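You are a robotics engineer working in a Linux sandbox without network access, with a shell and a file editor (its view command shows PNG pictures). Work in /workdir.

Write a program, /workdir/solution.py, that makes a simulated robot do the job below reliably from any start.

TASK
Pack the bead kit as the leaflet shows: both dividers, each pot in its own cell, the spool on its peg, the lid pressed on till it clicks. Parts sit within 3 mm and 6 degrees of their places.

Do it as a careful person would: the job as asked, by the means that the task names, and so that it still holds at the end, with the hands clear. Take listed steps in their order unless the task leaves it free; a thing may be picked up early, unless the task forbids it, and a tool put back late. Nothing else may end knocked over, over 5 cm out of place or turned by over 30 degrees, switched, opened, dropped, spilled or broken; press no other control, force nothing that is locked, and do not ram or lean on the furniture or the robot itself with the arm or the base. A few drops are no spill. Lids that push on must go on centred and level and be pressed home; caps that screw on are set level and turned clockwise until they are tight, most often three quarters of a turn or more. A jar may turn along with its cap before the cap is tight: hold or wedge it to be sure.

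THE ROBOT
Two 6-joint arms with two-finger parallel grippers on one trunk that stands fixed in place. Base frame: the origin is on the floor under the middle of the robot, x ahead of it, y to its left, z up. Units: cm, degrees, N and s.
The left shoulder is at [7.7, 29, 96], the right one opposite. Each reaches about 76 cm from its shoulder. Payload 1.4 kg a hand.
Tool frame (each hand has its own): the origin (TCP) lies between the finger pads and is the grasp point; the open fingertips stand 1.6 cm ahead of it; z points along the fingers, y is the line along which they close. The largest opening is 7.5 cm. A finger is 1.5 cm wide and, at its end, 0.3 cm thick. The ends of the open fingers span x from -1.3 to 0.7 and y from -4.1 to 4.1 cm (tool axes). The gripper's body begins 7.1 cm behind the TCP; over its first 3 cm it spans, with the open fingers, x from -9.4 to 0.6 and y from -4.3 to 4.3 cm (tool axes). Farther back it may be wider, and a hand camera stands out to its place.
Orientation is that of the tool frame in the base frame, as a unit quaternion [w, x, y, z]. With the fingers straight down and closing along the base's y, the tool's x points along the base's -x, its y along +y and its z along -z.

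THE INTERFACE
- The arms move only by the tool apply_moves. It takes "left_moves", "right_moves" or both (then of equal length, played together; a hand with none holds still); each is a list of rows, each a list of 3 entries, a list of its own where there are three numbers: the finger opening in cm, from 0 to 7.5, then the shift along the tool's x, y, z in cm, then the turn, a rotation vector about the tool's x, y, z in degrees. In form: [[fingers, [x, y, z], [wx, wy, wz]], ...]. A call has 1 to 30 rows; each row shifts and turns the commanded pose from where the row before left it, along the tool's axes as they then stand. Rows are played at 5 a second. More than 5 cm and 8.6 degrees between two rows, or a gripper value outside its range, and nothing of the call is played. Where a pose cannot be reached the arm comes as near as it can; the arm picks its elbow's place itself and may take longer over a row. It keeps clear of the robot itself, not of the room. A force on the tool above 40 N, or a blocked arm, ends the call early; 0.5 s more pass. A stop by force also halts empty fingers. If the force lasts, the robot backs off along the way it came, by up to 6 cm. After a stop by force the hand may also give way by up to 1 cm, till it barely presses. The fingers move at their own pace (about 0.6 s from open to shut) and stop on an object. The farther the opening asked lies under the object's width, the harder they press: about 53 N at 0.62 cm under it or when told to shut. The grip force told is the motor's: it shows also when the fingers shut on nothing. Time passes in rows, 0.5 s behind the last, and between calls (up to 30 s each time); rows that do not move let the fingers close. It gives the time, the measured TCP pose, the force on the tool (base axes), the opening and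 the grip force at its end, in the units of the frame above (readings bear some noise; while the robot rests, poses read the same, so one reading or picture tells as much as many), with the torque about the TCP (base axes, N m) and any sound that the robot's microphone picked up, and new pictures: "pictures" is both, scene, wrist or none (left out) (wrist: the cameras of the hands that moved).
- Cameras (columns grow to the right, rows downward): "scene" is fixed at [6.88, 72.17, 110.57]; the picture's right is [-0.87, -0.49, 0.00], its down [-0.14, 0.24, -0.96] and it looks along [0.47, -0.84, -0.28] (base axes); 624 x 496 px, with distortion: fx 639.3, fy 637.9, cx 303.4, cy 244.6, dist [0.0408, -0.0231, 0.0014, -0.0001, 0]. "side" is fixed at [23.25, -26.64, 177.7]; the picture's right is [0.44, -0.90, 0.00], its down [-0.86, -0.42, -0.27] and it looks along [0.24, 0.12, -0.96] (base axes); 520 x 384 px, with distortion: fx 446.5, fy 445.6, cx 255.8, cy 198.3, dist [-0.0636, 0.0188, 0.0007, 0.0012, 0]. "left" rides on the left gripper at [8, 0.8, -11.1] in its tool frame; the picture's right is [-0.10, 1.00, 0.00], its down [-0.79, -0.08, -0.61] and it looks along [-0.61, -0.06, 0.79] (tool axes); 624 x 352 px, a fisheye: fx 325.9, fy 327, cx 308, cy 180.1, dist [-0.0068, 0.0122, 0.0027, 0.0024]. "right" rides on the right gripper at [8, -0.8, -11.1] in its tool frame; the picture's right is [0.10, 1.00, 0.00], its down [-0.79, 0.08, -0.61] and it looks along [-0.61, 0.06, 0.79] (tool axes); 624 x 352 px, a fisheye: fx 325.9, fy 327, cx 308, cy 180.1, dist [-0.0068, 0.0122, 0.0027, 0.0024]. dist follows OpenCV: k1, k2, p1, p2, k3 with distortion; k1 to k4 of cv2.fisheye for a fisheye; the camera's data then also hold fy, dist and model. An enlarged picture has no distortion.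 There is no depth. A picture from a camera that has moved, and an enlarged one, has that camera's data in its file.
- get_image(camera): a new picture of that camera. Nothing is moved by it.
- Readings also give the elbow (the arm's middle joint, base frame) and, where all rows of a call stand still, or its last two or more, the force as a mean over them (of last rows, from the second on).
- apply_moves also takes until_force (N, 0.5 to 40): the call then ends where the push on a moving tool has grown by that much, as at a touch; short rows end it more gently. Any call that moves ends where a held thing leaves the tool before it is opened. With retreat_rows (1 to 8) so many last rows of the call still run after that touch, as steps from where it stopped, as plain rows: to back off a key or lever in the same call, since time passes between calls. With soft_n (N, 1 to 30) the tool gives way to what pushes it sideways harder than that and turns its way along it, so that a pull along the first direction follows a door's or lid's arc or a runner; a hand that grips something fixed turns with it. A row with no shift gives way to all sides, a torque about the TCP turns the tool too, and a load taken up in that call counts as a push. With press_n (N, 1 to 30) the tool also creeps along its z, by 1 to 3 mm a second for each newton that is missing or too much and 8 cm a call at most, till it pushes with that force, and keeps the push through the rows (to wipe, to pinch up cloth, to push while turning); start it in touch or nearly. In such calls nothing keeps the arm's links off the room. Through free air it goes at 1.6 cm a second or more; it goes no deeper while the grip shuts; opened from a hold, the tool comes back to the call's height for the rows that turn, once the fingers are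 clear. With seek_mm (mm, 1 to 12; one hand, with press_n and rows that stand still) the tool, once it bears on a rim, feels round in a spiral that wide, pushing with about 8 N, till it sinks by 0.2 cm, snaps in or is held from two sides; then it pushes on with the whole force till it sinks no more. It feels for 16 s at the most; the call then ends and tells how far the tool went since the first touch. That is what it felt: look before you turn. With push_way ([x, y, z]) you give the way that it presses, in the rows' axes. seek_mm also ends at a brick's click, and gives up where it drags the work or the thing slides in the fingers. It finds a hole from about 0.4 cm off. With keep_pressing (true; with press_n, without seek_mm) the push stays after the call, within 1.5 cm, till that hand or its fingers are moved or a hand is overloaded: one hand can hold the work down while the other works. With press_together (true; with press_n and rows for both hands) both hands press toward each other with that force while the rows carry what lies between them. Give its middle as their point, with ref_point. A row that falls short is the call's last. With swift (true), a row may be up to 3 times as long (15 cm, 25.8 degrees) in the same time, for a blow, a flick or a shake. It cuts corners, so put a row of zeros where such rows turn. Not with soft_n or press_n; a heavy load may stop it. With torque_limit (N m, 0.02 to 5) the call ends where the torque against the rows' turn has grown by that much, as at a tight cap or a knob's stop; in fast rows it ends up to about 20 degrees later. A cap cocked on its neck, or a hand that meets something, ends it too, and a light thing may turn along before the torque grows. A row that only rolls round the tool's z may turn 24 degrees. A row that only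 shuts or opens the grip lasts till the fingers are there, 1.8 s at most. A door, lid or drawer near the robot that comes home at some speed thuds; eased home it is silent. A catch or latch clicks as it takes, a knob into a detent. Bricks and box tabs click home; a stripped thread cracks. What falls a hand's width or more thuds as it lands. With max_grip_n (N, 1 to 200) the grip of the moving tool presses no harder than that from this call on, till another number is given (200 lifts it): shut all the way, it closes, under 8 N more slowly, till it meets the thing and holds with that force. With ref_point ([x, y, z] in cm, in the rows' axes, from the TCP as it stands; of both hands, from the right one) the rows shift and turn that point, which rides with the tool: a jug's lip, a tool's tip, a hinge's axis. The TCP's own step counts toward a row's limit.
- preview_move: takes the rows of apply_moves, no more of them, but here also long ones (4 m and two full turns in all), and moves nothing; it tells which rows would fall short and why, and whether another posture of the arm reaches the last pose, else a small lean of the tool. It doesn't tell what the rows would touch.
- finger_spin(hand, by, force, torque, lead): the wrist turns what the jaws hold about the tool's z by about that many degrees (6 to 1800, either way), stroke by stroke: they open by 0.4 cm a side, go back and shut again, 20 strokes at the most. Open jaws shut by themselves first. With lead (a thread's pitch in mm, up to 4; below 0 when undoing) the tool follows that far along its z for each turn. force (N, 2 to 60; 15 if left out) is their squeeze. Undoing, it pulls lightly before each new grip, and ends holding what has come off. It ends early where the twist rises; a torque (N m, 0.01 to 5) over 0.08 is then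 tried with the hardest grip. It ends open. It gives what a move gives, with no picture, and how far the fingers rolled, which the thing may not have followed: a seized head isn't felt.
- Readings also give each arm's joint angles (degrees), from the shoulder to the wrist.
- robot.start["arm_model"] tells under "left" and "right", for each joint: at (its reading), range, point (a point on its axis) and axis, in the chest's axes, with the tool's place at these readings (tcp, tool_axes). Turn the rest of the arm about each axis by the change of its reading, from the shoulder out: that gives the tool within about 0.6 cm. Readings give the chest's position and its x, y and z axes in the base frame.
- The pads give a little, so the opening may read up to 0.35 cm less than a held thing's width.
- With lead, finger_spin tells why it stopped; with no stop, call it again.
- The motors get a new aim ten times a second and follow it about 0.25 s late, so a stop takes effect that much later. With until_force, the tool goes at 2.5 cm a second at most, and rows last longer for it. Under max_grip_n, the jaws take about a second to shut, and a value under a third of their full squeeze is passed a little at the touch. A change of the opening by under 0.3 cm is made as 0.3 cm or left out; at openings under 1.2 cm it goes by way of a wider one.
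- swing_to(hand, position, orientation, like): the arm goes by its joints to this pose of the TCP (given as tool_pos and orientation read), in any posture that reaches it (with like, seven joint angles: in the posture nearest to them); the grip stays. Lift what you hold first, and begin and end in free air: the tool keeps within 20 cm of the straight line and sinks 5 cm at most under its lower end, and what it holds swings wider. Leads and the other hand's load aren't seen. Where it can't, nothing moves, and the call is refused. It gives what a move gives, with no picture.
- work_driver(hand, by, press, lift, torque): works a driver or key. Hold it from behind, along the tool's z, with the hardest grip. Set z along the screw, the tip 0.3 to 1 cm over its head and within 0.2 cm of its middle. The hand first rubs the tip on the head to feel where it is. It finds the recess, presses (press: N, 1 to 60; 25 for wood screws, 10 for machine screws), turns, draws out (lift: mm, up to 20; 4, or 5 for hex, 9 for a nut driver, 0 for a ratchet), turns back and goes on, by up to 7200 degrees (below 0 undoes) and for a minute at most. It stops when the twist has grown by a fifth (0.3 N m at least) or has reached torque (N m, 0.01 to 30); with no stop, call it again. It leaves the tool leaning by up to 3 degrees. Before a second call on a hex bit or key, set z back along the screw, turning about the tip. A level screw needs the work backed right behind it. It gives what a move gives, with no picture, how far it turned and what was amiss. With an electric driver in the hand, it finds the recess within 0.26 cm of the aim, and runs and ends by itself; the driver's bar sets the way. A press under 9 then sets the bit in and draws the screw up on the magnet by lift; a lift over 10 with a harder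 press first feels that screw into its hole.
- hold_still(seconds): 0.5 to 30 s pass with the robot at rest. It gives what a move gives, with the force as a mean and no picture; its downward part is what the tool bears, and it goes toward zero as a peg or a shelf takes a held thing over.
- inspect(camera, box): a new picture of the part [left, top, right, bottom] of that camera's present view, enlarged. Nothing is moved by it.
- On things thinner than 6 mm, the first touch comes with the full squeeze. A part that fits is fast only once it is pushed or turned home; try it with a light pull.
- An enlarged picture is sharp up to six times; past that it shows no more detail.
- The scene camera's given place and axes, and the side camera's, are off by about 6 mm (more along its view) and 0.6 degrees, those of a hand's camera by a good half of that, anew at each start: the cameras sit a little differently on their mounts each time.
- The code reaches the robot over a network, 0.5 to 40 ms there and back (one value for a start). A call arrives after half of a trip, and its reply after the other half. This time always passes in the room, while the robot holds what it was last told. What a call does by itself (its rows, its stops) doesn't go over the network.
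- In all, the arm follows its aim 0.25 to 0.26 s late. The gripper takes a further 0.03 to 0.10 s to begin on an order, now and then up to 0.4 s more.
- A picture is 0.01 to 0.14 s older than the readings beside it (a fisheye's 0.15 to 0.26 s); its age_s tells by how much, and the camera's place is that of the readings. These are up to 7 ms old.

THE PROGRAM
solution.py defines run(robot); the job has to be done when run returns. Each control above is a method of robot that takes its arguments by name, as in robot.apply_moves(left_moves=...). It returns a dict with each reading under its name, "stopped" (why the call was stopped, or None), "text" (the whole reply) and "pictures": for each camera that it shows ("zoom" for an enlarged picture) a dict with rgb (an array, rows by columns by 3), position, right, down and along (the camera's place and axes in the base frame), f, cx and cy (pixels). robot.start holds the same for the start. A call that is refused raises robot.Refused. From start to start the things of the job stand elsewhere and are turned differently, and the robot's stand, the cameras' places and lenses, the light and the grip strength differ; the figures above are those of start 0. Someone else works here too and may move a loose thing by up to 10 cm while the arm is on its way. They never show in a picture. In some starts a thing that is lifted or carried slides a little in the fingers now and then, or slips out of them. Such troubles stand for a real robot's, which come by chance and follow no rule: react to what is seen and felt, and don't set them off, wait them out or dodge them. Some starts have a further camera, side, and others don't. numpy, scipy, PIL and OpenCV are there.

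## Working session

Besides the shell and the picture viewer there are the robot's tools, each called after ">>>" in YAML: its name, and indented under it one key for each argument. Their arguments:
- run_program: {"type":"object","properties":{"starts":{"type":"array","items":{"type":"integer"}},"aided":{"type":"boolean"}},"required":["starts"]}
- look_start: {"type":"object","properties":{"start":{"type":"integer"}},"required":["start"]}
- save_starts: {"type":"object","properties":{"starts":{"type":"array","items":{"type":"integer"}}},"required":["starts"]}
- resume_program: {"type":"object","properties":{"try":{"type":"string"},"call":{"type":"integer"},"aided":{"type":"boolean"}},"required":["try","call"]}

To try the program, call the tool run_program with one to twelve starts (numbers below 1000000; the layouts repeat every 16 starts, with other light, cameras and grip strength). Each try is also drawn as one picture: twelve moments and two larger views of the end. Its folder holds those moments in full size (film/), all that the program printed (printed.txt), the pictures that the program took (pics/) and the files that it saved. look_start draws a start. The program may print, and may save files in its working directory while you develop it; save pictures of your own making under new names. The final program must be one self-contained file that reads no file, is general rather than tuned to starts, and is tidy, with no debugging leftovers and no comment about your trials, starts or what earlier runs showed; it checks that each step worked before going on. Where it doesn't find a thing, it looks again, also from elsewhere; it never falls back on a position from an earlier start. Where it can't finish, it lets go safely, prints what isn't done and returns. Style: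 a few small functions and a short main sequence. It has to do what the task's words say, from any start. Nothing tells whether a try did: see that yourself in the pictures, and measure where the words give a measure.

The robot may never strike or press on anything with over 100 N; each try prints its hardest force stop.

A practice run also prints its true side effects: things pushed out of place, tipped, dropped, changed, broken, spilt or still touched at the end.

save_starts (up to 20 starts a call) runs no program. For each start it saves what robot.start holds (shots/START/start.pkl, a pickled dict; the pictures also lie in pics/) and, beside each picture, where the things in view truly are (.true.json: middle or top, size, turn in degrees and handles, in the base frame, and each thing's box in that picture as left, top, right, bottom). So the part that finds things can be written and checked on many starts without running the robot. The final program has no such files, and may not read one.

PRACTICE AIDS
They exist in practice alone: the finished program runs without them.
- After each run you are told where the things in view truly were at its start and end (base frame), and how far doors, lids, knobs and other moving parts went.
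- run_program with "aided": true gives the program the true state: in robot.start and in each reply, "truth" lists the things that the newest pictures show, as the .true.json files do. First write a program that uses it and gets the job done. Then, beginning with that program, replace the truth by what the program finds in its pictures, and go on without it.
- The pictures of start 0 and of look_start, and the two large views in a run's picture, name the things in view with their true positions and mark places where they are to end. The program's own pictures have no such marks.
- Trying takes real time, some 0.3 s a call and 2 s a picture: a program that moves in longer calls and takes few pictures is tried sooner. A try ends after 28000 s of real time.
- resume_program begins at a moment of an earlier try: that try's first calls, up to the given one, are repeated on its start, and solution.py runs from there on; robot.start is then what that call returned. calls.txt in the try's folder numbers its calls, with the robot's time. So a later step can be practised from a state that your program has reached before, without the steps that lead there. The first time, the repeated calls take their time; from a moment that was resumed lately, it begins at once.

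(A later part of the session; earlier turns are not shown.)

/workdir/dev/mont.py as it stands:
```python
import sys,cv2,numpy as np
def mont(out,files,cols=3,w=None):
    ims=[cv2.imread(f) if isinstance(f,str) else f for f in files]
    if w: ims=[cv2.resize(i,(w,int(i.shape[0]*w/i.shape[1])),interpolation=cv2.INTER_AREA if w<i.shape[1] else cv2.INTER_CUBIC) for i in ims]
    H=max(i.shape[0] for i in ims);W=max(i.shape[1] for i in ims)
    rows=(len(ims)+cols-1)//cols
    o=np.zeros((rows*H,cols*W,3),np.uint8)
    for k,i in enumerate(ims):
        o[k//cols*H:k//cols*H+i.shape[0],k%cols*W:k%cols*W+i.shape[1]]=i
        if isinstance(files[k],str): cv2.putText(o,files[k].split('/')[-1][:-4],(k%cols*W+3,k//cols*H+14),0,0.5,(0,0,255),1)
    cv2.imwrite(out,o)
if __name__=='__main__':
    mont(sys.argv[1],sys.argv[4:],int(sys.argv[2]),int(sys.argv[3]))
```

View /workdir/dev/a.png

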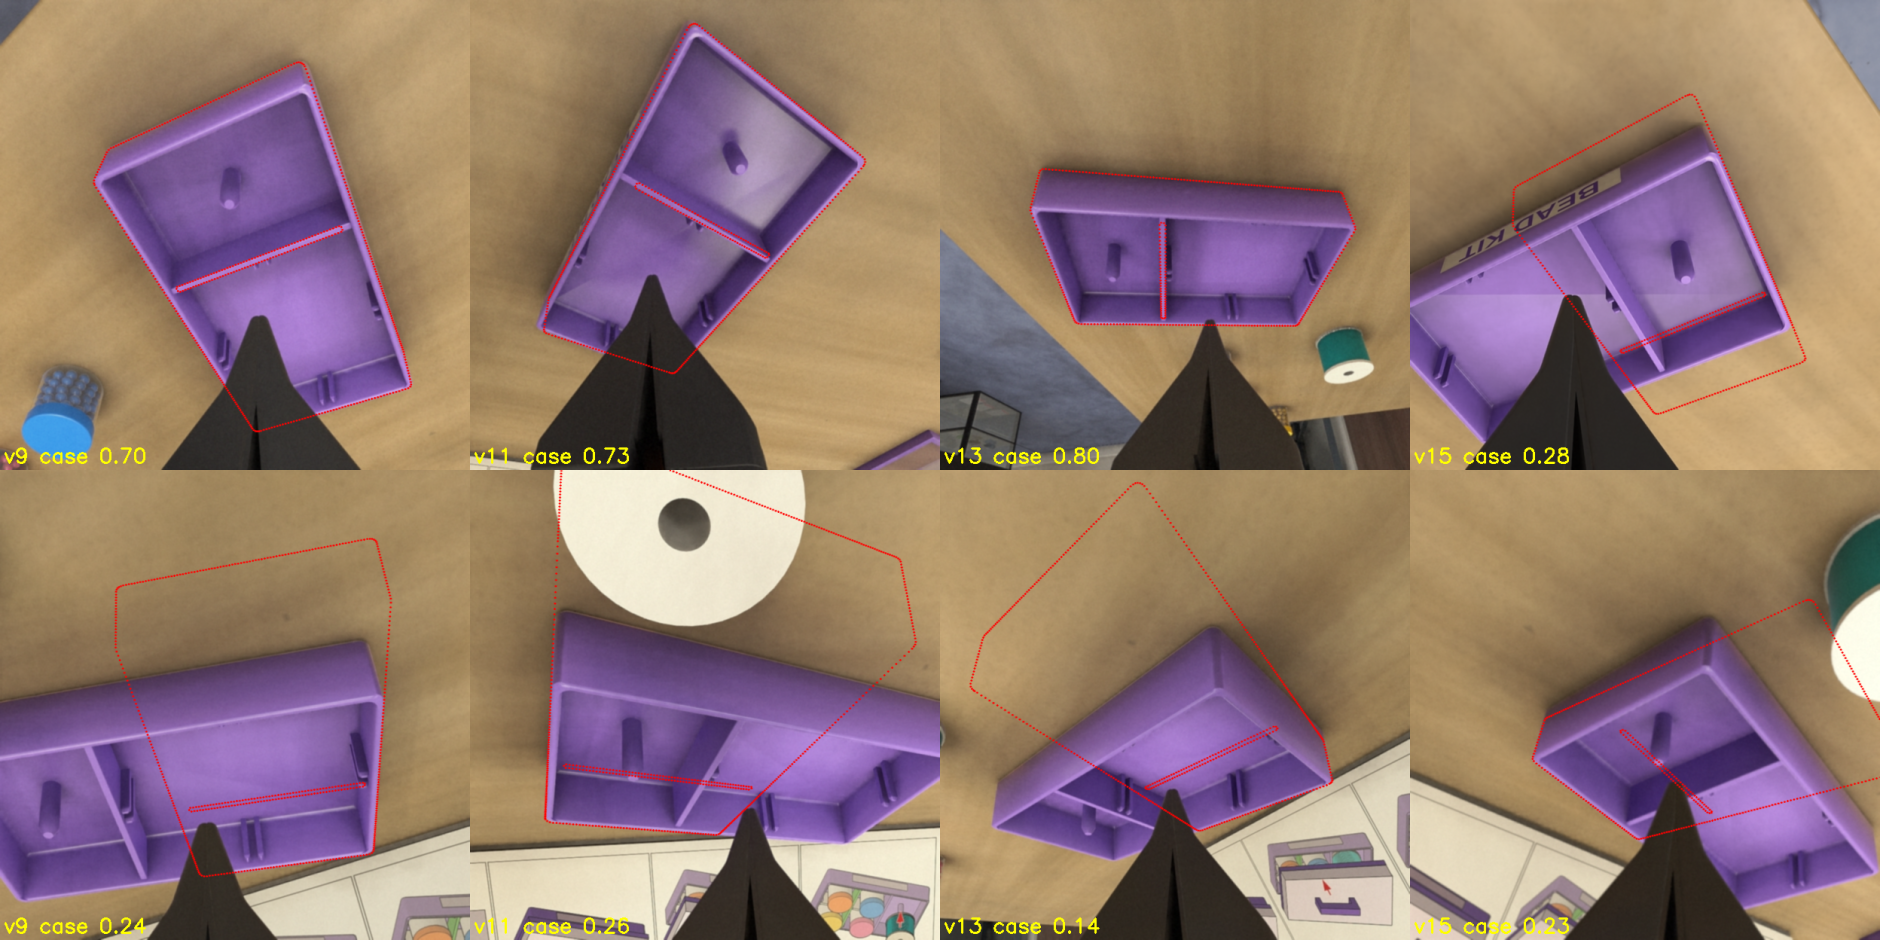

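```bash
cd /workdir && ls && wc -l src/*.py dev/*.py && cat src/a_geom.py src/b_vision.py
```

```text
__pycache__
build.sh
dev
pics
runs
shots
solution.py
src
start0
   60 src/a_geom.py
  199 src/b_vision.py
  158 src/c_arm.py
   98 src/d_hand.py
  134 src/e_job.py
   29 dev/arm.py
   34 dev/base.py
   58 dev/debug.py
   17 dev/fake.py
   11 dev/fr.py
   13 dev/fr2.py
   50 dev/kin.py
   32 dev/lib.py
   13 dev/mont.py
   12 dev/sv.py
   14 dev/t1.py
   12 dev/t10.py
   11 dev/t11.py
   10 dev/t2.py
   15 dev/t3.py
   38 dev/t4.py
   17 dev/t5.py
   24 dev/t6.py
   17 dev/t7.py
    5 dev/t8.py
   10 dev/t9.py
   18 dev/tab.py
   82 dev/vis.py
   22 dev/x1.py
 1213 total
"""Packs the bead kit: long divider, short divider, four pots, spool, lid.

Lengths are in cm and angles in degrees. A pose is a 4 x 4 matrix. A thing's own frame lies in the
middle of its underside; the case's x runs from the peg to the pots.
"""
from dataclasses import dataclass

import cv2
import numpy as np
from numpy.linalg import inv, norm
from scipy.optimize import least_squares


class Trouble(Exception):
    """A step did not work."""


# ---------------------------------------------------------------- geometry

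def pose(x=0.0, y=0.0, z=0.0, rx=0.0, ry=0.0, rz=0.0):
    """The pose with this shift and rotation vector."""
    T = np.eye(4)
    T[:3, :3] = cv2.Rodrigues(np.radians([rx, ry, rz], dtype=float))[0]
    T[:3, 3] = x, y, z
    return T


def six(T):
    """Shift and rotation vector of a pose."""
    R = T[:3, :3]
    sine = np.array([R[2, 1] - R[1, 2], R[0, 2] - R[2, 0], R[1, 0] - R[0, 1]]) / 2
    angle = np.arctan2(norm(sine), (np.trace(R) - 1) / 2)
    turn = sine * angle / max(norm(sine), 1e-12) if angle < 3 else cv2.Rodrigues(R.copy())[0].ravel()
    return np.r_[T[:3, 3], np.degrees(turn)]


def place(T, points):
    return np.asarray(points) @ T[:3, :3].T + T[:3, 3]


def yaw_of(T):
    return np.degrees(np.arctan2(T[1, 0], T[0, 0]))


def wrap(angle, period=360):
    return (angle + period / 2) % period - period / 2


def tool(x, y, z, yaw, pitch=0.0):
    """A tool pose with level jaws: the fingers point down, and by pitch toward the heading yaw."""
    return pose(x, y, z, rz=yaw) @ pose(ry=180 - pitch)


def prism(length, width, bottom, top, radius=0.01, x=0.0):
    """Corner points of an upright box with rounded sides; a cylinder if the radius is half the width."""
    count = 3 + int(4 * radius)
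    angle = np.radians(np.concatenate([np.linspace(a, a + 90, count) for a in (0, 90, 180, 270)]))
    corner = np.repeat([[1, 1], [-1, 1], [-1, -1], [1, -1]], count, axis=0)
    xy = corner * [length / 2 - radius, width / 2 - radius] + radius * np.c_[np.cos(angle), np.sin(angle)]
    return np.vstack([np.c_[xy + [x, 0], np.full(len(xy), z)] for z in (bottom, top)])


# ---------------------------------------------------------------- the kit

TABLE = 74.0
WOOD_RGB = (180, 150, 105)
OTHER, HIDDEN, WOOD, PURPLE, WHITE, GREEN, TEAL, PINK, YELLOW, BLUE, ORANGE = range(11)
COLOURS = {  # hue from, hue to, saturation from, saturation to, least brightness
    WOOD: (22, 48, 0.27, 0.66, 60), WHITE: (-30, 200, 0.0, 0.27, 165), PURPLE: (254, 300, 0.14, 1, 60),
    GREEN: (70, 125, 0.35, 1, 60), TEAL: (150, 188, 0.4, 1, 45), PINK: (-32, 2, 0.3, 1, 150),
    YELLOW: (41, 66, 0.52, 1, 150), BLUE: (194, 222, 0.36, 1, 120), ORANGE: (14, 31, 0.56, 1, 160)}
CONTENTS = (GREEN, TEAL, PINK, YELLOW, BLUE, ORANGE)


@dataclass(eq=False)
class Thing:
    name: str
    size: tuple  # length, width, height
    layers: list  # for the search: (height, colours) at which the footprint shows
    shapes: list  # for the fit: (colour, corner points) of convex parts
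    seat: tuple = (0, 0, 0, 0)  # its place in the case: x, y, z, yaw
    pose: np.ndarray = None  # where it was last seen

    @property
    def round(self):
        return self.size[0] == self.size[1]

    @property
    def body(self):
        length, width, height = self.size
        return prism(length, width, 0, height, width / 2 if self.round else 0.01)


def divider(name, length, colour, yaw):
    return Thing(name, (length, 0.3, 2.4), [(2.3, [colour])], [(colour, prism(length, 0.3, 0, 2.4))], (3, 0, 0.2, yaw))


def pot(name, colour, x, y):
    return Thing(name, (3.8, 3.8, 4.2), [(4.2, [colour]), (3.4, [colour])],
                 [(colour, prism(3.8, 3.8, 3.3, 4.17, 1.9))], (3 + 2.57 * x, 2.27 * y, 0.2, 0))


def make_kit():
    case = Thing('case', (16.6, 9.4, 3), [(3, [PURPLE, *CONTENTS]), (0.1, [PURPLE, *CONTENTS])],
                 [(PURPLE, np.vstack([prism(16.6, 9.4, 0.1, 2.9, 0.3), prism(16.4, 9.2, 0, 3, 0.2)])),
                  (None, prism(0.3, 8.2, 2.8, 2.8, x=-2.15))])
    dividers = [divider('long divider', 9.9, WHITE, 0), divider('short divider', 8.7, GREEN, 90)]
    pots = [pot('pink pot', PINK, -1, 1), pot('yellow pot', YELLOW, 1, 1),
            pot('blue pot', BLUE, -1, -1), pot('orange pot', ORANGE, 1, -1)]
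    spool = Thing('spool', (4.6, 4.6, 4), [(4, [WHITE]), (4, [WHITE]), (0.4, [TEAL])],
                  [(WHITE, prism(4.6, 4.6, 3.78, 4, 2.3)), (TEAL, prism(4.34, 4.34, 0.22, 3.78, 2.17))], (-5.15, 0, 0.2, 0))
    lid = Thing('lid', (17.2, 10, 5.4), [(0.6, [PURPLE])],
                [(PURPLE, prism(17.2, 10, 0, 0.85, 0.05)), (PURPLE, prism(6.2, 1.25, 4.55, 5.35, 0.15))], (0, 0, 2.2, 0))
    return case, dividers, pots, spool, lid


# ---------------------------------------------------------------- pictures

def white_balance(rgb):
    """The gains that give the table top its standard colour."""
    hue, saturation, value = cv2.split(cv2.cvtColor(np.float32(rgb), cv2.COLOR_RGB2HSV))
    wood = (abs(hue - 36) < 19) & (abs(saturation - 0.45) < 0.22) & (value > 70)
    return np.float32(WOOD_RGB / np.median(rgb[wood], axis=0))


def project(lens, points):
    """Pixels of points that are given in the camera's frame."""
    off_axis = norm(points[..., :2], axis=-1, keepdims=True) + 1e-9
    angle = np.arctan2(off_axis, points[..., 2:])
    if lens.get('model') == 'fisheye':
        radius = angle * np.polyval([*lens['dist'][::-1], 1], angle ** 2)
    else:
        radius = np.tan(np.minimum(angle, 1.55))
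    return points[..., :2] / off_axis * radius * [lens['f'], lens.get('fy', lens['f'])] + [lens['cx'], lens['cy']]


class View:
    """A picture, the colour class of each pixel, and the pose of the camera that took it."""

    def __init__(self, picture, camera, gains):
        self.lens, self.camera = picture, camera
        self.rgb = cv2.GaussianBlur(np.float32(picture['rgb']) * gains, (0, 0), 0.7)
        hue, saturation, value = cv2.split(cv2.cvtColor(self.rgb, cv2.COLOR_RGB2HSV))
        self.classes = np.zeros(hue.shape, np.uint8)
        for colour, (first, last, pale, deep, dim) in COLOURS.items():
            self.classes[((hue - first) % 360 < last - first) & (saturation >= pale) & (saturation <= deep)
                         & (value > dim)] = colour
        self.classes[(value < 85) & (value * saturation < 30)] = HIDDEN

    def pixels(self, points):
        return project(self.lens, place(inv(self.camera), points))

    def classes_at(self, pixels):
        return cv2.remap(self.classes, np.float32(pixels), None, cv2.INTER_NEAREST,
                         borderMode=cv2.BORDER_CONSTANT, borderValue=HIDDEN)


def evidence(views, layers, xs, ys):
    """A map from above: 1 where the layers show their colours, -1 where they don't, -0.5 where hidden."""
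    total, seen = 0.0, 0.0
    for view in views:
        for height, colours in layers:
            classes = view.classes_at(view.pixels(np.stack(np.broadcast_arrays(xs, ys[:, None], height), axis=-1)))
            total = total + 2.0 * np.isin(classes, colours) - (classes != HIDDEN)
            seen = seen + (classes != HIDDEN)
    return np.float32((total - 0.5 * np.maximum(len(layers) - seen, 0)) / np.maximum(seen, len(layers)))


def template(thing, yaw, cell):
    """Weights that favour the thing's footprint and count against what lies around it."""
    length, width, _ = thing.size
    steps = cell * np.arange(-int((np.hypot(length, width) / 2 + 1.5) / cell), 0.5)
    steps = np.r_[steps, -steps[-2::-1]]
    x, y = np.moveaxis(place(pose(rz=-yaw), np.stack(np.broadcast_arrays(steps, steps[:, None], 0), axis=-1)), -1, 0)[:2]
    beyond = np.hypot(x, y) - length / 2 if thing.round else np.maximum(abs(x) - length / 2, abs(y) - width / 2)
    inside = (beyond < 0.05) & (beyond > (-0.55 if thing.name == 'lid' else -10))
    around = (beyond > 0.2) & (beyond < 1.2) | (beyond < -1.2) & (beyond > -2.5) & ~inside
    return np.float32(inside / inside.sum() - around / around.sum()) / 2


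def search(views, thing, centre, span):
    """The likeliest upright pose of a thing within span of a point, and its score from 0 to 1."""
    cell, border = 0.2, thing.size[0] / 2 + 2
    xs, ys = (c + np.arange(-s - border, s + border, cell) for c, s in zip(centre, np.broadcast_to(span, 2)))
    picture = evidence(views, [(centre[2] + height, colours) for height, colours in thing.layers], xs, ys)
    best, cut = (None, -1.0), int(border / cell)
    for yaw in [0] if thing.round else range(0, 180, 3):
        scores = cv2.filter2D(picture, -1, template(thing, yaw, cell))[cut:-cut, cut:-cut]
        _, score, _, (column, row) = cv2.minMaxLoc(scores)
        if score > best[1]:
            best = pose(xs[column + cut], ys[row + cut], centre[2], rz=yaw), score
    return best


def outline(view, T, corners):
    """Points along the outline of a convex part, with their outward directions in the picture."""
    pixels = view.pixels(place(T, corners))
    hull = cv2.convexHull(np.float32(pixels), returnPoints=False).ravel()
    points, normals = [], []
    for a, b in zip(hull, np.roll(hull, -1)):
        dx, dy = pixels[b] - pixels[a]
        count = int(min(150, np.hypot(dx, dy) / 4 + 0.8))
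        points += [corners[a] + (k + 0.5) / count * (corners[b] - corners[a]) for k in range(count)]
        normals += [np.array([dy, -dx]) / (np.hypot(dx, dy) + 1e-9)] * count
    return np.array(points), np.array(normals)


def find_edges(view, pixels, normals, reach, colour):
    """How far out along each normal the colour ends (nan: nowhere). Colour None: a lit purple face."""
    steps = np.arange(-reach - 4, reach + 4.1, 0.5)
    lines = np.float32(pixels[:, None] + normals[:, None] * steps[:, None])
    classes, rgb = view.classes_at(lines), cv2.remap(view.rgb, lines, None, cv2.INTER_LINEAR)
    change = rgb[:, 7:-9] - rgb[:, 9:-7]
    if colour is None:
        inside = outside = classes == PURPLE
        contrast = change.mean(axis=-1)
    else:
        inside = classes == colour
        outside = ~inside & ~np.isin(classes, [HIDDEN, *CONTENTS * (colour == PURPLE)])
        contrast = norm(change, axis=-1)
    score = contrast * (inside[:, 3:-13] & inside[:, 5:-11] & outside[:, 12:-4] & outside[:, 16:])
    rows, best = np.arange(len(pixels))[:, None], score.argmax(axis=1)[:, None]
    near = np.clip(best + np.arange(-2, 3), 0, score.shape[1] - 1)
    weight = contrast[rows, near] - contrast[rows, near].min(axis=1, keepdims=True) + 1e-6
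    return np.where(score.max(axis=1) > 6, (weight * steps[8:-8][near]).sum(axis=1) / weight.sum(axis=1), np.nan)


def refine(view, thing, guess, slack, reach=0.8):
    """Fits the thing's outlines to the picture, within slack (six numbers, own axes) of a guess.

    Returns the pose and the share of the visible outline that the picture bears out.
    """
    shift, support = np.zeros(6), 0.0
    scale = view.lens['f'] / norm(guess[:3, 3] - view.camera[:3, 3])
    for reach in np.geomspace(reach, max(0.06, 2 / scale), 6):
        T, found = guess @ pose(*shift), []
        for colour, corners in thing.shapes:
            if colour is not None or reach < 0.3:
                points, normals = outline(view, T, corners)
                pixels = view.pixels(place(T, points))
                visible = (view.classes_at(pixels[:, None] + normals[:, None] * [[-2], [4]]) != HIDDEN).all(axis=1)
                found.append((points, normals, pixels, find_edges(view, pixels, normals, reach * scale, colour), visible))
        points, normals, pixels, out, visible = map(np.concatenate, zip(*found))
        good = np.isfinite(out)
        if good.sum() < 12:
            return guess, 0.0
        points, normals, edge = points[good], normals[good], (pixels + normals * out[:, None])[good]

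        def misses(shift):
            return ((view.pixels(place(guess @ pose(*shift), points)) - edge) * normals).sum(axis=1) / (scale * reach / 3)

        for _ in range(3):
            miss = misses(shift)
            slope = np.transpose([(misses(shift + step) - miss) / 0.01 for step in 0.01 * np.eye(6)])
            weighted = slope.T * 60 / len(miss) / (1 + miss ** 2)
            shift = shift - np.linalg.solve(weighted @ slope + np.diag(1 / np.square(slack)),
                                            weighted @ miss + shift / np.square(slack))
        support = np.sum(abs(misses(shift)) < 2) / max(visible.sum(), 40)
    return guess @ pose(*shift), support
```

```bash
cd /workdir && cat src/c_arm.py src/d_hand.py
```

```text
# ---------------------------------------------------------------- the arms

JOINTS = [0, 1, 3, 4, 5, 6]
SHOULDER = 1
BREAKAWAY = np.array([0.6, 1.1, 1.0, 0.8, 0.7, 0.7])
SHAKE = [2, -1.7, 1.4, -1.2, 1, -0.85, 0.7, -0.55, 0.4, -0.25, 0]


class Arm:
    """Moves one arm by its joints. Poses are true poses: the joint readings plus their offsets."""

    def __init__(self, robot, side):
        model, chest = robot.start['arm_model'][side], robot.start['chest position']
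        self.robot, self.side = robot, side
        self.at, self.axes = np.array(model['at'])[JOINTS], np.array(model['axis'])[JOINTS]
        self.axes /= norm(self.axes, axis=1, keepdims=True)
        self.pivots = np.array(model['point'])[JOINTS] + chest
        self.low, self.high = (np.array(model['range'])[JOINTS] + [3, -3]).T
        self.low[2] = 14
        self.rest = pose(*np.add(model['tcp'], chest))
        self.rest[:3, :3] = cv2.Rodrigues(cv2.Rodrigues(np.array(model['tool_axes']).T)[0])[0]
        self.base = self.pivots[0, :2]
        self.offset, self.sag, self.opening = np.zeros(6), np.zeros(6), 7.5
        self.pulse = 1.1 * BREAKAWAY
        self.note(robot.start)
        self.aim = self.q.copy()

    def chain(self, q):
        """The tool's pose at these joint angles, and its shift and turn for a degree of each joint."""
        T, axes, pivots = np.eye(4), [], []
        for axis, pivot, angle in zip(self.axes, self.pivots, q - self.at):
            axes.append(T[:3, :3] @ axis)
            pivots.append(place(T, pivot))
            turn = pose(0, 0, 0, *axis * angle)
            turn[:3, 3] = pivot - turn[:3, :3] @ pivot
            T = T @ turn
        T = T @ self.rest
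        return T, np.vstack([np.radians(np.cross(axes, T[:3, 3] - pivots)).T, np.transpose(axes)])

    def pose_at(self, q):
        return self.chain(q + self.offset)[0]

    @property
    def pose(self):
        return self.pose_at(self.q)

    def bearing(self, point):
        return np.degrees(np.arctan2(point[1] - self.base[1], point[0] - self.base[0]))

    def solve(self, goal, q=None):
        """The joint readings that come nearest to a pose, and how far they stay from it."""
        if q is None:
            q = np.array([self.axes[0, 2] * self.bearing(goal[:3, 3]), 40, 80, 50, 90, 0])
        weight = np.array([1, 1, 1, 0.35, 0.35, 0.35])
        for _ in range(40):
            T, slope = self.chain(q + self.offset)
            miss, slope = weight * gap(T, goal), weight[:, None] * slope
            if norm(miss) < 0.005:
                break
            step = np.linalg.solve(slope.T @ slope + 1e-4 * np.eye(6), slope.T @ miss)
            q = np.clip(q + step * min(1, 20 / abs(step).max()), self.low, self.high)
        return q, norm(miss)

    def reaches(self, *goals):
        return all(self.solve(goal)[1] < 0.05 for goal in goals)

    def note(self, reply):
        """Takes in a reply; the tool's pose sharpens the rounded joint readings."""
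        q = np.array(reply[self.side + '_joint angles'])[JOINTS]
        w, *v = reply[self.side + '_orientation']
        read = pose(*reply[self.side + '_tool_pos'], *np.multiply(v, 2 * np.degrees(np.arctan2(norm(v), w)) / norm(v)))
        T, slope = self.chain(q)
        sure = np.array([100, 100, 100, 25, 25, 25])
        self.q = q + np.linalg.lstsq(np.vstack([slope * sure[:, None], 30 * np.eye(6)]),
                                     np.r_[gap(T, read) * sure, np.zeros(6)], rcond=None)[0]
        self.width, self.reply = reply[self.side + '_gripper_width'], reply

    def play(self, aims, **options):
        """Sends the motors through these joint angles, a row for each."""
        for first in range(0, len(aims), 30):
            rows, before = [], self.chain(self.aim)[0]
            for self.aim in aims[first:first + 30]:
                after = self.chain(self.aim)[0]
                step, before = six(inv(before) @ after), after
                rows.append([self.opening, step[:3].tolist(), step[3:].tolist()])
            self.note(self.robot.apply_moves(**{self.side + '_moves': rows}, pictures='none', **options))

    def line(self, goal, pace=2.5):
        """The aims that take the tool straight to a pose, starting and ending gently."""
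        start, end = self.aim - self.sag, self.solve(goal)[0]
        a, b = self.pose_at(start)[:3, 3], self.pose_at(end)[:3, 3]
        count = int(max(norm(b - a) / pace, abs(end - start).sum() / 9, abs(end - start).max() / 4.5)) + 2
        aims = []
        for share in np.cumsum(np.r_[0.5, np.ones(count - 2), 0.5]) / (count - 1):
            q = start + share * (end - start)
            T = self.pose_at(q)
            T[:3, 3] = a + share * (b - a)
            straight, miss = self.solve(T, q)
            aims.append((straight if miss < 0.05 else q) + self.sag)
        return aims

    def move(self, goal, pace=2.5):
        aims = self.line(goal, pace)
        self.play(aims + aims[-1:])

    def settle(self, goal, pace=1.5):
        """Goes to a pose and ends with a dying shake, which frees the joints from their friction."""
        aims = self.line(goal, pace)
        self.play(aims + [aims[-1] + size * BREAKAWAY * [1, 1, -1, 1, 1, 1] for size in SHAKE])
        self.sag += 0.6 * (self.aim - self.q - self.sag)

    def sinking(self, goal):
        """What the shoulder alone needs to bring the tool to a pose's height, and the miss it leaves."""
        T, slope = self.chain(self.q + self.offset)
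        miss = gap(T, goal)
        turn = miss[2] / slope[2, SHOULDER]
        slope = slope - np.outer(slope[:, SHOULDER], slope[2]) / slope[2, SHOULDER]
        T = self.pose_at(self.q + turn * np.eye(6)[SHOULDER])
        return turn, gap(T, goal)[[0, 1, 5]], slope[[0, 1, 5], 3:]

    def raised(self, goal, height):
        """The pose from which the shoulder alone lowers the tool by height to a pose."""
        q = self.solve(goal)[0]
        q[SHOULDER] += height / self.chain(q + self.offset)[1][2, SHOULDER]
        return self.pose_at(q)

    def sink(self, goal):
        turn = self.sinking(goal)[0]
        if turn > 0.1:
            self.play([self.q + self.sag + np.eye(6)[SHOULDER] * (0.6 + turn * share) for share in (0.3, 0.7, 1)])

    def relax(self):
        self.play([self.q + self.sag])

    def grip(self, opening):
        self.opening = opening
        self.play([self.aim] * 2)

    def line_up(self, goal, within):
        """Taps the wrist joints until the shoulder alone would lower the tool through a pose."""
        for _ in range(25):
            _, miss, slope = self.sinking(goal)
            need = np.linalg.solve(slope, miss)
            size = abs(need) * norm(slope * [[1], [1], [0.1]], axis=0)
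            if size.max() < within:
                return True
            need, before = np.r_[0, 0, 0, need * (size > within)], self.q
            self.play([before + self.sag + np.sign(need) * self.pulse + need, before + self.sag])
            share = (self.q - before) / np.where(need, need, np.inf)
            self.pulse *= np.where(need == 0, 1, np.where(share < 0.3, 1.1, np.where(share > 1.4, 0.88, 1)))
        return False


def gap(T, goal):
    """Shift and turn, in base axes, from one pose to another."""
    return np.r_[goal[:3, 3] - T[:3, 3], six(goal @ inv(T))[3:]]


# ---------------------------------------------------------------- the hands

FINGERTIP = np.array([0.62, 0.17, 1.6])
CARRY = TABLE + 13
ON_TABLE = (2, 2, 0.5, 0.6, 0.6, 8)


class Hand(Arm):
    """An arm with its camera and what it holds."""

    def __init__(self, robot, side):
        super().__init__(robot, side)
        self.lens = robot.start['pictures'][side]
        camera = pose(*self.lens['position'])
        camera[:3, :3] = np.transpose([self.lens[axis] for axis in ('right', 'down', 'along')])
        self.mount = inv(self.pose) @ camera
        self.gains = white_balance(self.lens['rgb'])
        self.inward = -np.sign(self.base[1])
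        self.held = self.hold = None  # the thing in the fingers and its pose in the tool frame

    def look(self, points=None):
        """The camera's whole view, or an enlarged one of these points."""
        camera = self.pose @ self.mount
        if points is None:
            return View(self.robot.get_image(camera=self.side)['pictures'][self.side], camera, self.gains)
        pixels, size = project(self.lens, place(inv(camera), points)), np.array(self.lens['rgb'].shape[1::-1])
        box = np.r_[np.clip(pixels.min(axis=0) - 6, 0, size - 40), np.clip(pixels.max(axis=0) + 6, 40, size)]
        reply = self.robot.inspect(camera=self.side, box=box.astype(int).tolist())
        return View(reply['pictures']['zoom'], camera, self.gains)

    def perch(self, radius, inward, height, pitch=0):
        """A pose in polar terms about the arm's own base."""
        angle = inward * self.inward
        return pose(*self.base, rz=angle) @ tool(radius, 0, TABLE + height, 0, pitch)

    def park(self):
        if norm(self.pose[:2, 3] - self.perch(24, -10, 28)[:2, 3]) > 3:
            self.travel(self.perch(24, -10, 28))

    def above(self, goal):
        """A pose at carrying height over a goal, nearer to the base if need be; None if there is none."""
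        for back in (0, 2, 4):
            T = goal.copy()
            T[:3, 3] += place(pose(rz=self.bearing(T[:3, 3])), [-back, 0, max(0, CARRY - T[2, 3])])
            if self.reaches(T):
                return T

    def travel(self, goal):
        """Goes up, across and down to a pose."""
        away = gap(self.pose, goal)
        if norm(away[:2]) > 3 or norm(away[3:]) > 12:
            for T in (self.pose, goal):
                over = self.above(T)
                if T[2, 3] < CARRY - 1.5 and over is not None:
                    self.move(over)
        self.move(goal)

    def find_fingertips(self):
        """Corrects the camera's place on the hand by where it sees the two open fingertips."""
        self.grip(7.5)
        tips = (FINGERTIP + [0, self.width / 2, 0]) * [[1, -1, 1], [1, 1, 1]]
        view = self.look(place(self.pose, tips * [1, 1.3, 1]))
        dark, seen = np.uint8(view.classes == HIDDEN), []
        scale = view.lens['f'] / 14.5
        for pixel in view.pixels(place(self.pose, tips)):
            left, top = np.maximum(pixel - 1.4 * scale, 0).astype(int)
            window = dark[top:int(pixel[1] + 1.4 * scale), left:int(pixel[0] + 1.4 * scale)]
            parts = cv2.connectedComponents(cv2.morphologyEx(window, cv2.MORPH_OPEN, np.ones((3, 3))))[1]
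            rows, columns = np.nonzero(parts == np.bincount(parts[-1], minlength=2)[1:].argmax() + 1)
            if len(rows) == 0 or rows.min() == 0:
                return False
            seen.append([left + columns[rows < rows.min() + 0.15 * scale].mean(), top + rows.min()])
        fit = least_squares(lambda shift: (project(view.lens, place(inv(pose(*shift) @ self.mount), tips)) - seen).ravel(),
                            np.zeros(3))
        if norm(fit.x) > 1.5 or norm(fit.fun) > 0.15 * scale:
            return False
        self.mount = pose(*fit.x) @ self.mount
        return True


def flat(T, height):
    """The pose set upright at this height."""
    return pose(T[0, 3], T[1, 3], height, rz=yaw_of(T))


def around(thing, T, margin):
    length, width, height = thing.size
    return place(T, prism(length + 2 * margin, width + 2 * margin, 0, height, width / 2 + margin if thing.round else 0.01))


def distance(points, thing):
    """How far points are from the thing's box."""
    x, y, z = abs(place(inv(thing.pose), points) - [0, 0, thing.size[2] / 2]).T
    length, width, height = np.divide(thing.size, 2)
    beyond = [np.hypot(x, y) - length, z - height] if thing.round else [x - length, y - width, z - height]
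    return norm(np.maximum(beyond, 0), axis=0)
```

```bash
cd /workdir && cat src/e_job.py dev/debug.py build.sh dev/lib.py dev/sv.py
```

```text
# ---------------------------------------------------------------- knowing where things are

class Bench:
    """The two hands and what is known of the things on the table."""

    def __init__(self, robot):
        self.hands = [Hand(robot, 'left'), Hand(robot, 'right')]
        self.case, self.dividers, self.pots, self.spool, self.lid = make_kit()
        self.loose = [self.lid, self.spool, *self.pots, *self.dividers[::-1]]
        self.table, self.front = TABLE, None
        self.sightings = []  # for each place of the case: (hand, joint readings, its pose seen from the tool)

    def use(self, hand):
        for other in self.hands:
            if other is not hand:
                other.park()
        return hand

    def overview(self):
        views = []
        for hand in self.hands:
            if hand.held is None:
                self.use(hand).opening = 0
                for perch in (hand.perch(34, 40, 30, 5), hand.perch(24, -10, 28)):
                    hand.travel(perch)
                    views.append(hand.look())
        return views

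    def survey(self):
        """Finds the loose things and the table's front edge from above."""
        views = self.overview()
        for thing in self.loose:
            centre, span = (50, 0, self.table + 0.6 * (thing in self.dividers)), (28, 48)
            if thing is self.dividers[0] and self.dividers[1].pose is not None:
                centre, span = self.dividers[1].pose[:3, 3], (7, 3)
            thing.pose, score = search(views, thing, centre, span)
            note(thing.name, six(thing.pose), score)
        xs = np.arange(15, 50, 0.5)
        wood = evidence(views, [(self.table, [WOOD])], xs, np.arange(-25, 25, 0.5))
        self.front = xs[np.argmax(np.median(wood, axis=0) > 0)]
        note('front', self.front)

    def viewpoints(self, hand, target):
        """Three unlike poses from which the hand's camera sees a point."""
        chosen = []
        for turn, pitches, away in ((0, (10, 25, 40, 50), 32), (55, (-10, 5, 20, 35), 25), (-55, (25, 35), 25)):
            options = [pose(*target) @ tool(0, 0, 0, hand.bearing(target) + share * turn, pitch)
                       @ pose(0.42 * away - 8, 0, 11.1 - 0.91 * away) for share in (1, 0.6, 0.3) for pitch in pitches]
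            chosen += [T for T in options if hand.reaches(T)][:1]
        return chosen

    def calibrate(self, sure):
        """Works out each arm's joint offsets from how its camera sees the case in several postures."""
        case = self.case
        self.sightings.append([])
        for hand in self.hands:
            self.use(hand).opening = 0
            for T in self.viewpoints(hand, case.pose[:3, 3]):
                hand.travel(T)
                guess = case.pose
                if not sure:
                    guess = search([hand.look()], case, guess[:3, 3], 12)[0]
                view = hand.look(around(case, guess, 1.5))
                seen, support = fit_case(view, case, guess, (2, 2, 3, 6, 6, 8), 2)
                note('calibrate', hand.side, six(seen), support)
                if support > 0.6:
                    self.sightings[-1].append((hand, hand.q, inv(hand.pose) @ seen))
                    self.solve_offsets()

    def solve_offsets(self):
        def misses(x):
            for k, hand in enumerate(self.hands):
                hand.offset = x[6 * k:6 * k + 6]
            found = [x[:12] / 2.5, x[12:13] / 1.0]
            for sightings, (dx, dy, turn) in zip(self.sightings, x[13:].reshape(-1, 3)):
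                for number, (hand, q, seen) in enumerate(sightings):
                    T = hand.pose_at(q) @ seen
                    if number == 0:
                        self.case.pose = flat(T, TABLE + x[12]) @ pose(dx, dy, rz=turn)
                    miss = gap(T, self.case.pose)
                    found.append(miss / [0.12, 0.12, 0.12, 0.3, 0.3, 0.2])
            return np.concatenate(found)

        start = np.r_[self.hands[0].offset, self.hands[1].offset, self.table - TABLE, np.zeros(3 * len(self.sightings))]
        x = least_squares(misses, start, loss='soft_l1', f_scale=2, max_nfev=15).x
        m = misses(x)
        self.table = TABLE + x[12]
        note('offsets', x[:13], 'rms', np.sqrt(np.mean(m[13:] ** 2)), 'max', abs(m[13:]).max())

    def sight(self, hand, thing, span=2.5):
        """Measures a thing near its last place; True if it is there."""
        view = hand.look(around(thing, thing.pose, span))
        level = self.table + 0.6 * (thing in self.dividers)
        guess, score = search([view], thing, (*thing.pose[:2, 3], level), span)
        guess = guess @ pose(rz=180 * round(wrap(yaw_of(thing.pose) - yaw_of(guess)) / 180))
        seen, support = refine(view, thing, guess, ON_TABLE)
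        note('sight', thing.name, six(seen), 'score', score, 'support', support)
        if support > 0.5:
            thing.pose = seen
        return support > 0.5


def fit_case(view, case, guess, slack, reach):
    """Fits the case both ways round; the partition tells which is right."""
    return max((refine(view, case, guess @ pose(rz=turn), slack, reach) for turn in (0, 180)), key=lambda fit: fit[1])


def get_ready(robot):
    bench = Bench(robot)
    for hand in bench.hands:
        hand.park()
    views = bench.overview()
    bench.case.pose, score = max((search(pair, bench.case, (50, 0, TABLE), (28, 40)) for pair in (views[:2], views[2:])),
                                 key=lambda found: found[1])
    note('case', six(bench.case.pose), score)
    for hand in bench.hands:
        bench.use(hand).travel(hand.perch(42, 20, 18))
        hand.gains = white_balance(hand.look().lens['rgb'])
        note('tips', hand.find_fingertips(), six(hand.mount))
    bench.calibrate(False)
    bench.survey()
    return bench


def run(robot):
    bench = get_ready(robot)
    for thing in [*bench.loose, bench.case]:
        hand = min(bench.hands, key=lambda hand: norm(hand.base - thing.pose[:2, 3]))
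        bench.use(hand).opening = 7.5
        for T in bench.viewpoints(hand, thing.pose[:3, 3])[:2]:
            hand.travel(T)
            bench.sight(hand, thing)


# ================================================================ DEBUG
import pickle, os, traceback
np.set_printoptions(precision=2, suppress=True, linewidth=220, floatmode='fixed', sign=' ')
_D = dict(fits=[], views=[], calls=[], t=0, truth={}, out=None)
_NAMES = {'purple bead case': 'case', 'pink bead pot': 'pink pot', 'yellow bead pot': 'yellow pot', 'blue bead pot': 'blue pot', 'orange bead pot': 'orange pot', 'elastic cord spool': 'spool', 'clear case lid': 'lid', 'long divider': 'long divider', 'short divider': 'short divider'}


def note(*a):
    if _D['out']:
        print('%4.0f c%d v%d' % (_D['t'], len(_D['calls']), len(_D['views']) - 1), *['%.2f' % x if isinstance(x, (float, np.floating)) else x for x in a], file=_D['out'], flush=True)


class _Spy:
    def __init__(s, robot):
        s.r = robot; s.start = robot.start; s.Refused = robot.Refused

    def __getattr__(s, name):
        def call(**k):
            r = getattr(s.r, name)(**k)
            _D['t'] = r.get('time', _D['t'])
            for t in r.get('truth') or []:
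                if t['name'] in _NAMES: _D['truth'][_NAMES[t['name']]] = t
            _D['calls'].append((name, k, {a: b for a, b in r.items() if a != 'pictures'}))
            if name == 'apply_moves':
                extra = [l for l in r['text'].split('\n') if not l.startswith(('time', 'left_', 'right_', 'chest', 'truth', 'stops so far')) and 'joints allow' not in l]
                if r['stopped'] or extra: note('!!', str(r['stopped'])[:110], str(extra)[:200])
            return r
        return call


_View_init, _refine, _run = View.__init__, refine, run


def _view(self, picture, camera, gains):
    _View_init(self, picture, camera, gains)
    self.number = len(_D['views'])
    p = dict(picture); p['rgb'] = cv2.imencode('.png', picture['rgb'])[1]
    _D['views'].append(dict(pic=p, camera=camera, gains=gains, truth=dict(_D['truth']), t=_D['t'], call=len(_D['calls'])))


def refine(view, thing, guess, *a, **k):
    r = _refine(view, thing, guess, *a, **k)
    _D['fits'].append(dict(view=view.number, name=thing.name, guess=guess, args=a, kw=k, T=r[0], support=r[1]))
    return r


def run(robot):
    View.__init__ = _view
    _D['out'] = open('out.txt', 'w')
    try:
        _run(_Spy(robot))
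    except Exception:
        note(traceback.format_exc()); print(traceback.format_exc()[-300:])
    finally:
        note('end'); _D['out'] = None
        pickle.dump(_D, open('log.pkl', 'wb'))
#!/bin/sh
cd /workdir; cat src/*.py $1 dev/debug.py > solution.py; python3 -m py_compile solution.py
import sys,glob,json,pickle,time,os;sys.path.insert(0,'/workdir/dev')
for f in sorted(glob.glob('/workdir/src/*.py')): exec(compile(open(f).read(),f,'exec'))
from mont import mont
np.set_printoptions(precision=2,suppress=True,linewidth=200,floatmode='fixed',sign=' ')
PAL=np.uint8([[120,120,120],[0,0,0],[200,60,150],[255,255,255],[0,200,0],[130,130,0],[180,100,255],[0,255,255],[255,120,0],[0,120,255]])
def campose(p):
    T=np.eye(4);T[:3,:3]=cv2.Rodrigues(cv2.Rodrigues(np.array([p['right'],p['down'],p['along']]).T)[0])[0];T[:3,3]=p['position'];return T
def bgr(v): return np.clip(v.rgb[:,:,::-1],0,255).astype(np.uint8).copy()
PAL=np.uint8([[120,120,120],[0,0,0],[70,110,140],[200,60,150],[255,255,255],[0,200,0],[130,130,0],[180,100,255],[0,255,255],[255,120,0],[0,120,255]])
NAMES={'purple bead case':'case','pink bead pot':'pink pot','yellow bead pot':'yellow pot','blue bead pot':'blue pot','orange bead pot':'orange pot','elastic cord spool':'spool','clear case lid':'lid','long divider':'long divider','short divider':'short divider'}
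def truths(l): return {NAMES[t['name']]:pose(*t['centre'][:2],t['foot_top_z'][0],rz=t['yaw']) for t in l if t['name'] in NAMES}
def layout(s): return truths(sum((json.load(open(f))['things'] for f in glob.glob(f'/workdir/shots/{s%16}/pics/*.true.json')),[]))
def kit():
    c,d,p,s,l=make_kit();return {t.name:t for t in [c,*d,*p,s,l]}
def draw(v,thing,T,im=None,col=(0,0,255)):
    im=bgr(v) if im is None else im
    for c,pts in thing.shapes:
        X,N=outline(v,T,pts)
        for a in v.pixels(place(T,X)):
            if np.abs(a).max()<3000: cv2.circle(im,tuple(np.round(a*8).astype(int).tolist()),6,col,-1,cv2.LINE_AA,3)
    return im
def note(*a): print(*['%.2f' % x if isinstance(x, (float, np.floating)) else x for x in a])
def load(run):
    return pickle.load(open(glob.glob(f'/workdir/runs/*{run}/log.pkl')[-1],'rb'))
def view(D,i):
    d=D['views'][i];p=dict(d['pic']);p['rgb']=cv2.imdecode(p['rgb'],1);v=View(p,d['camera'],d['gains']);v.number=i;return v
def show(D,i,cls=False):
    v=view(D,i);im=PAL[v.classes].copy() if cls else bgr(v);K=kit();best={}
    for f in D['fits']:
        if f['view']==i and f['support']>=best.get(f['name'],f)['support']: best[f['name']]=f
    for f in best.values(): draw(v,K[f['name']],f['T'],im)
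    cv2.putText(im,'v%d '%i+' '.join('%s %.2f'%(f['name'][:5],f['support']) for f in best.values()),(5,im.shape[0]-10),0,.9,(0,255,255),2);return im
# sv.py run views... [c] [wN] : montage of views with fits
from lib import *
a=sys.argv[1:];cls='c' in a;w=[int(x[1:]) for x in a if x[0]=='w'] or [400];ims=[]
for x in a:
    if 'start' in x: D=load(x)
    elif x[0].isdigit():
        r=[int(k) for k in x.split('-')]
        for i in range(r[0],min(r[-1]+1,len(D['views']))):
            ims.append(show(D,i))
            if cls: ims.append(show(D,i,True))
H=max(i.shape[0] for i in ims);ims=[cv2.copyMakeBorder(i,0,H-i.shape[0],0,0,0) for i in ims]
mont('/workdir/dev/a.png',ims,min(len(ims),max(1,1900//w[0])),w[0])
```

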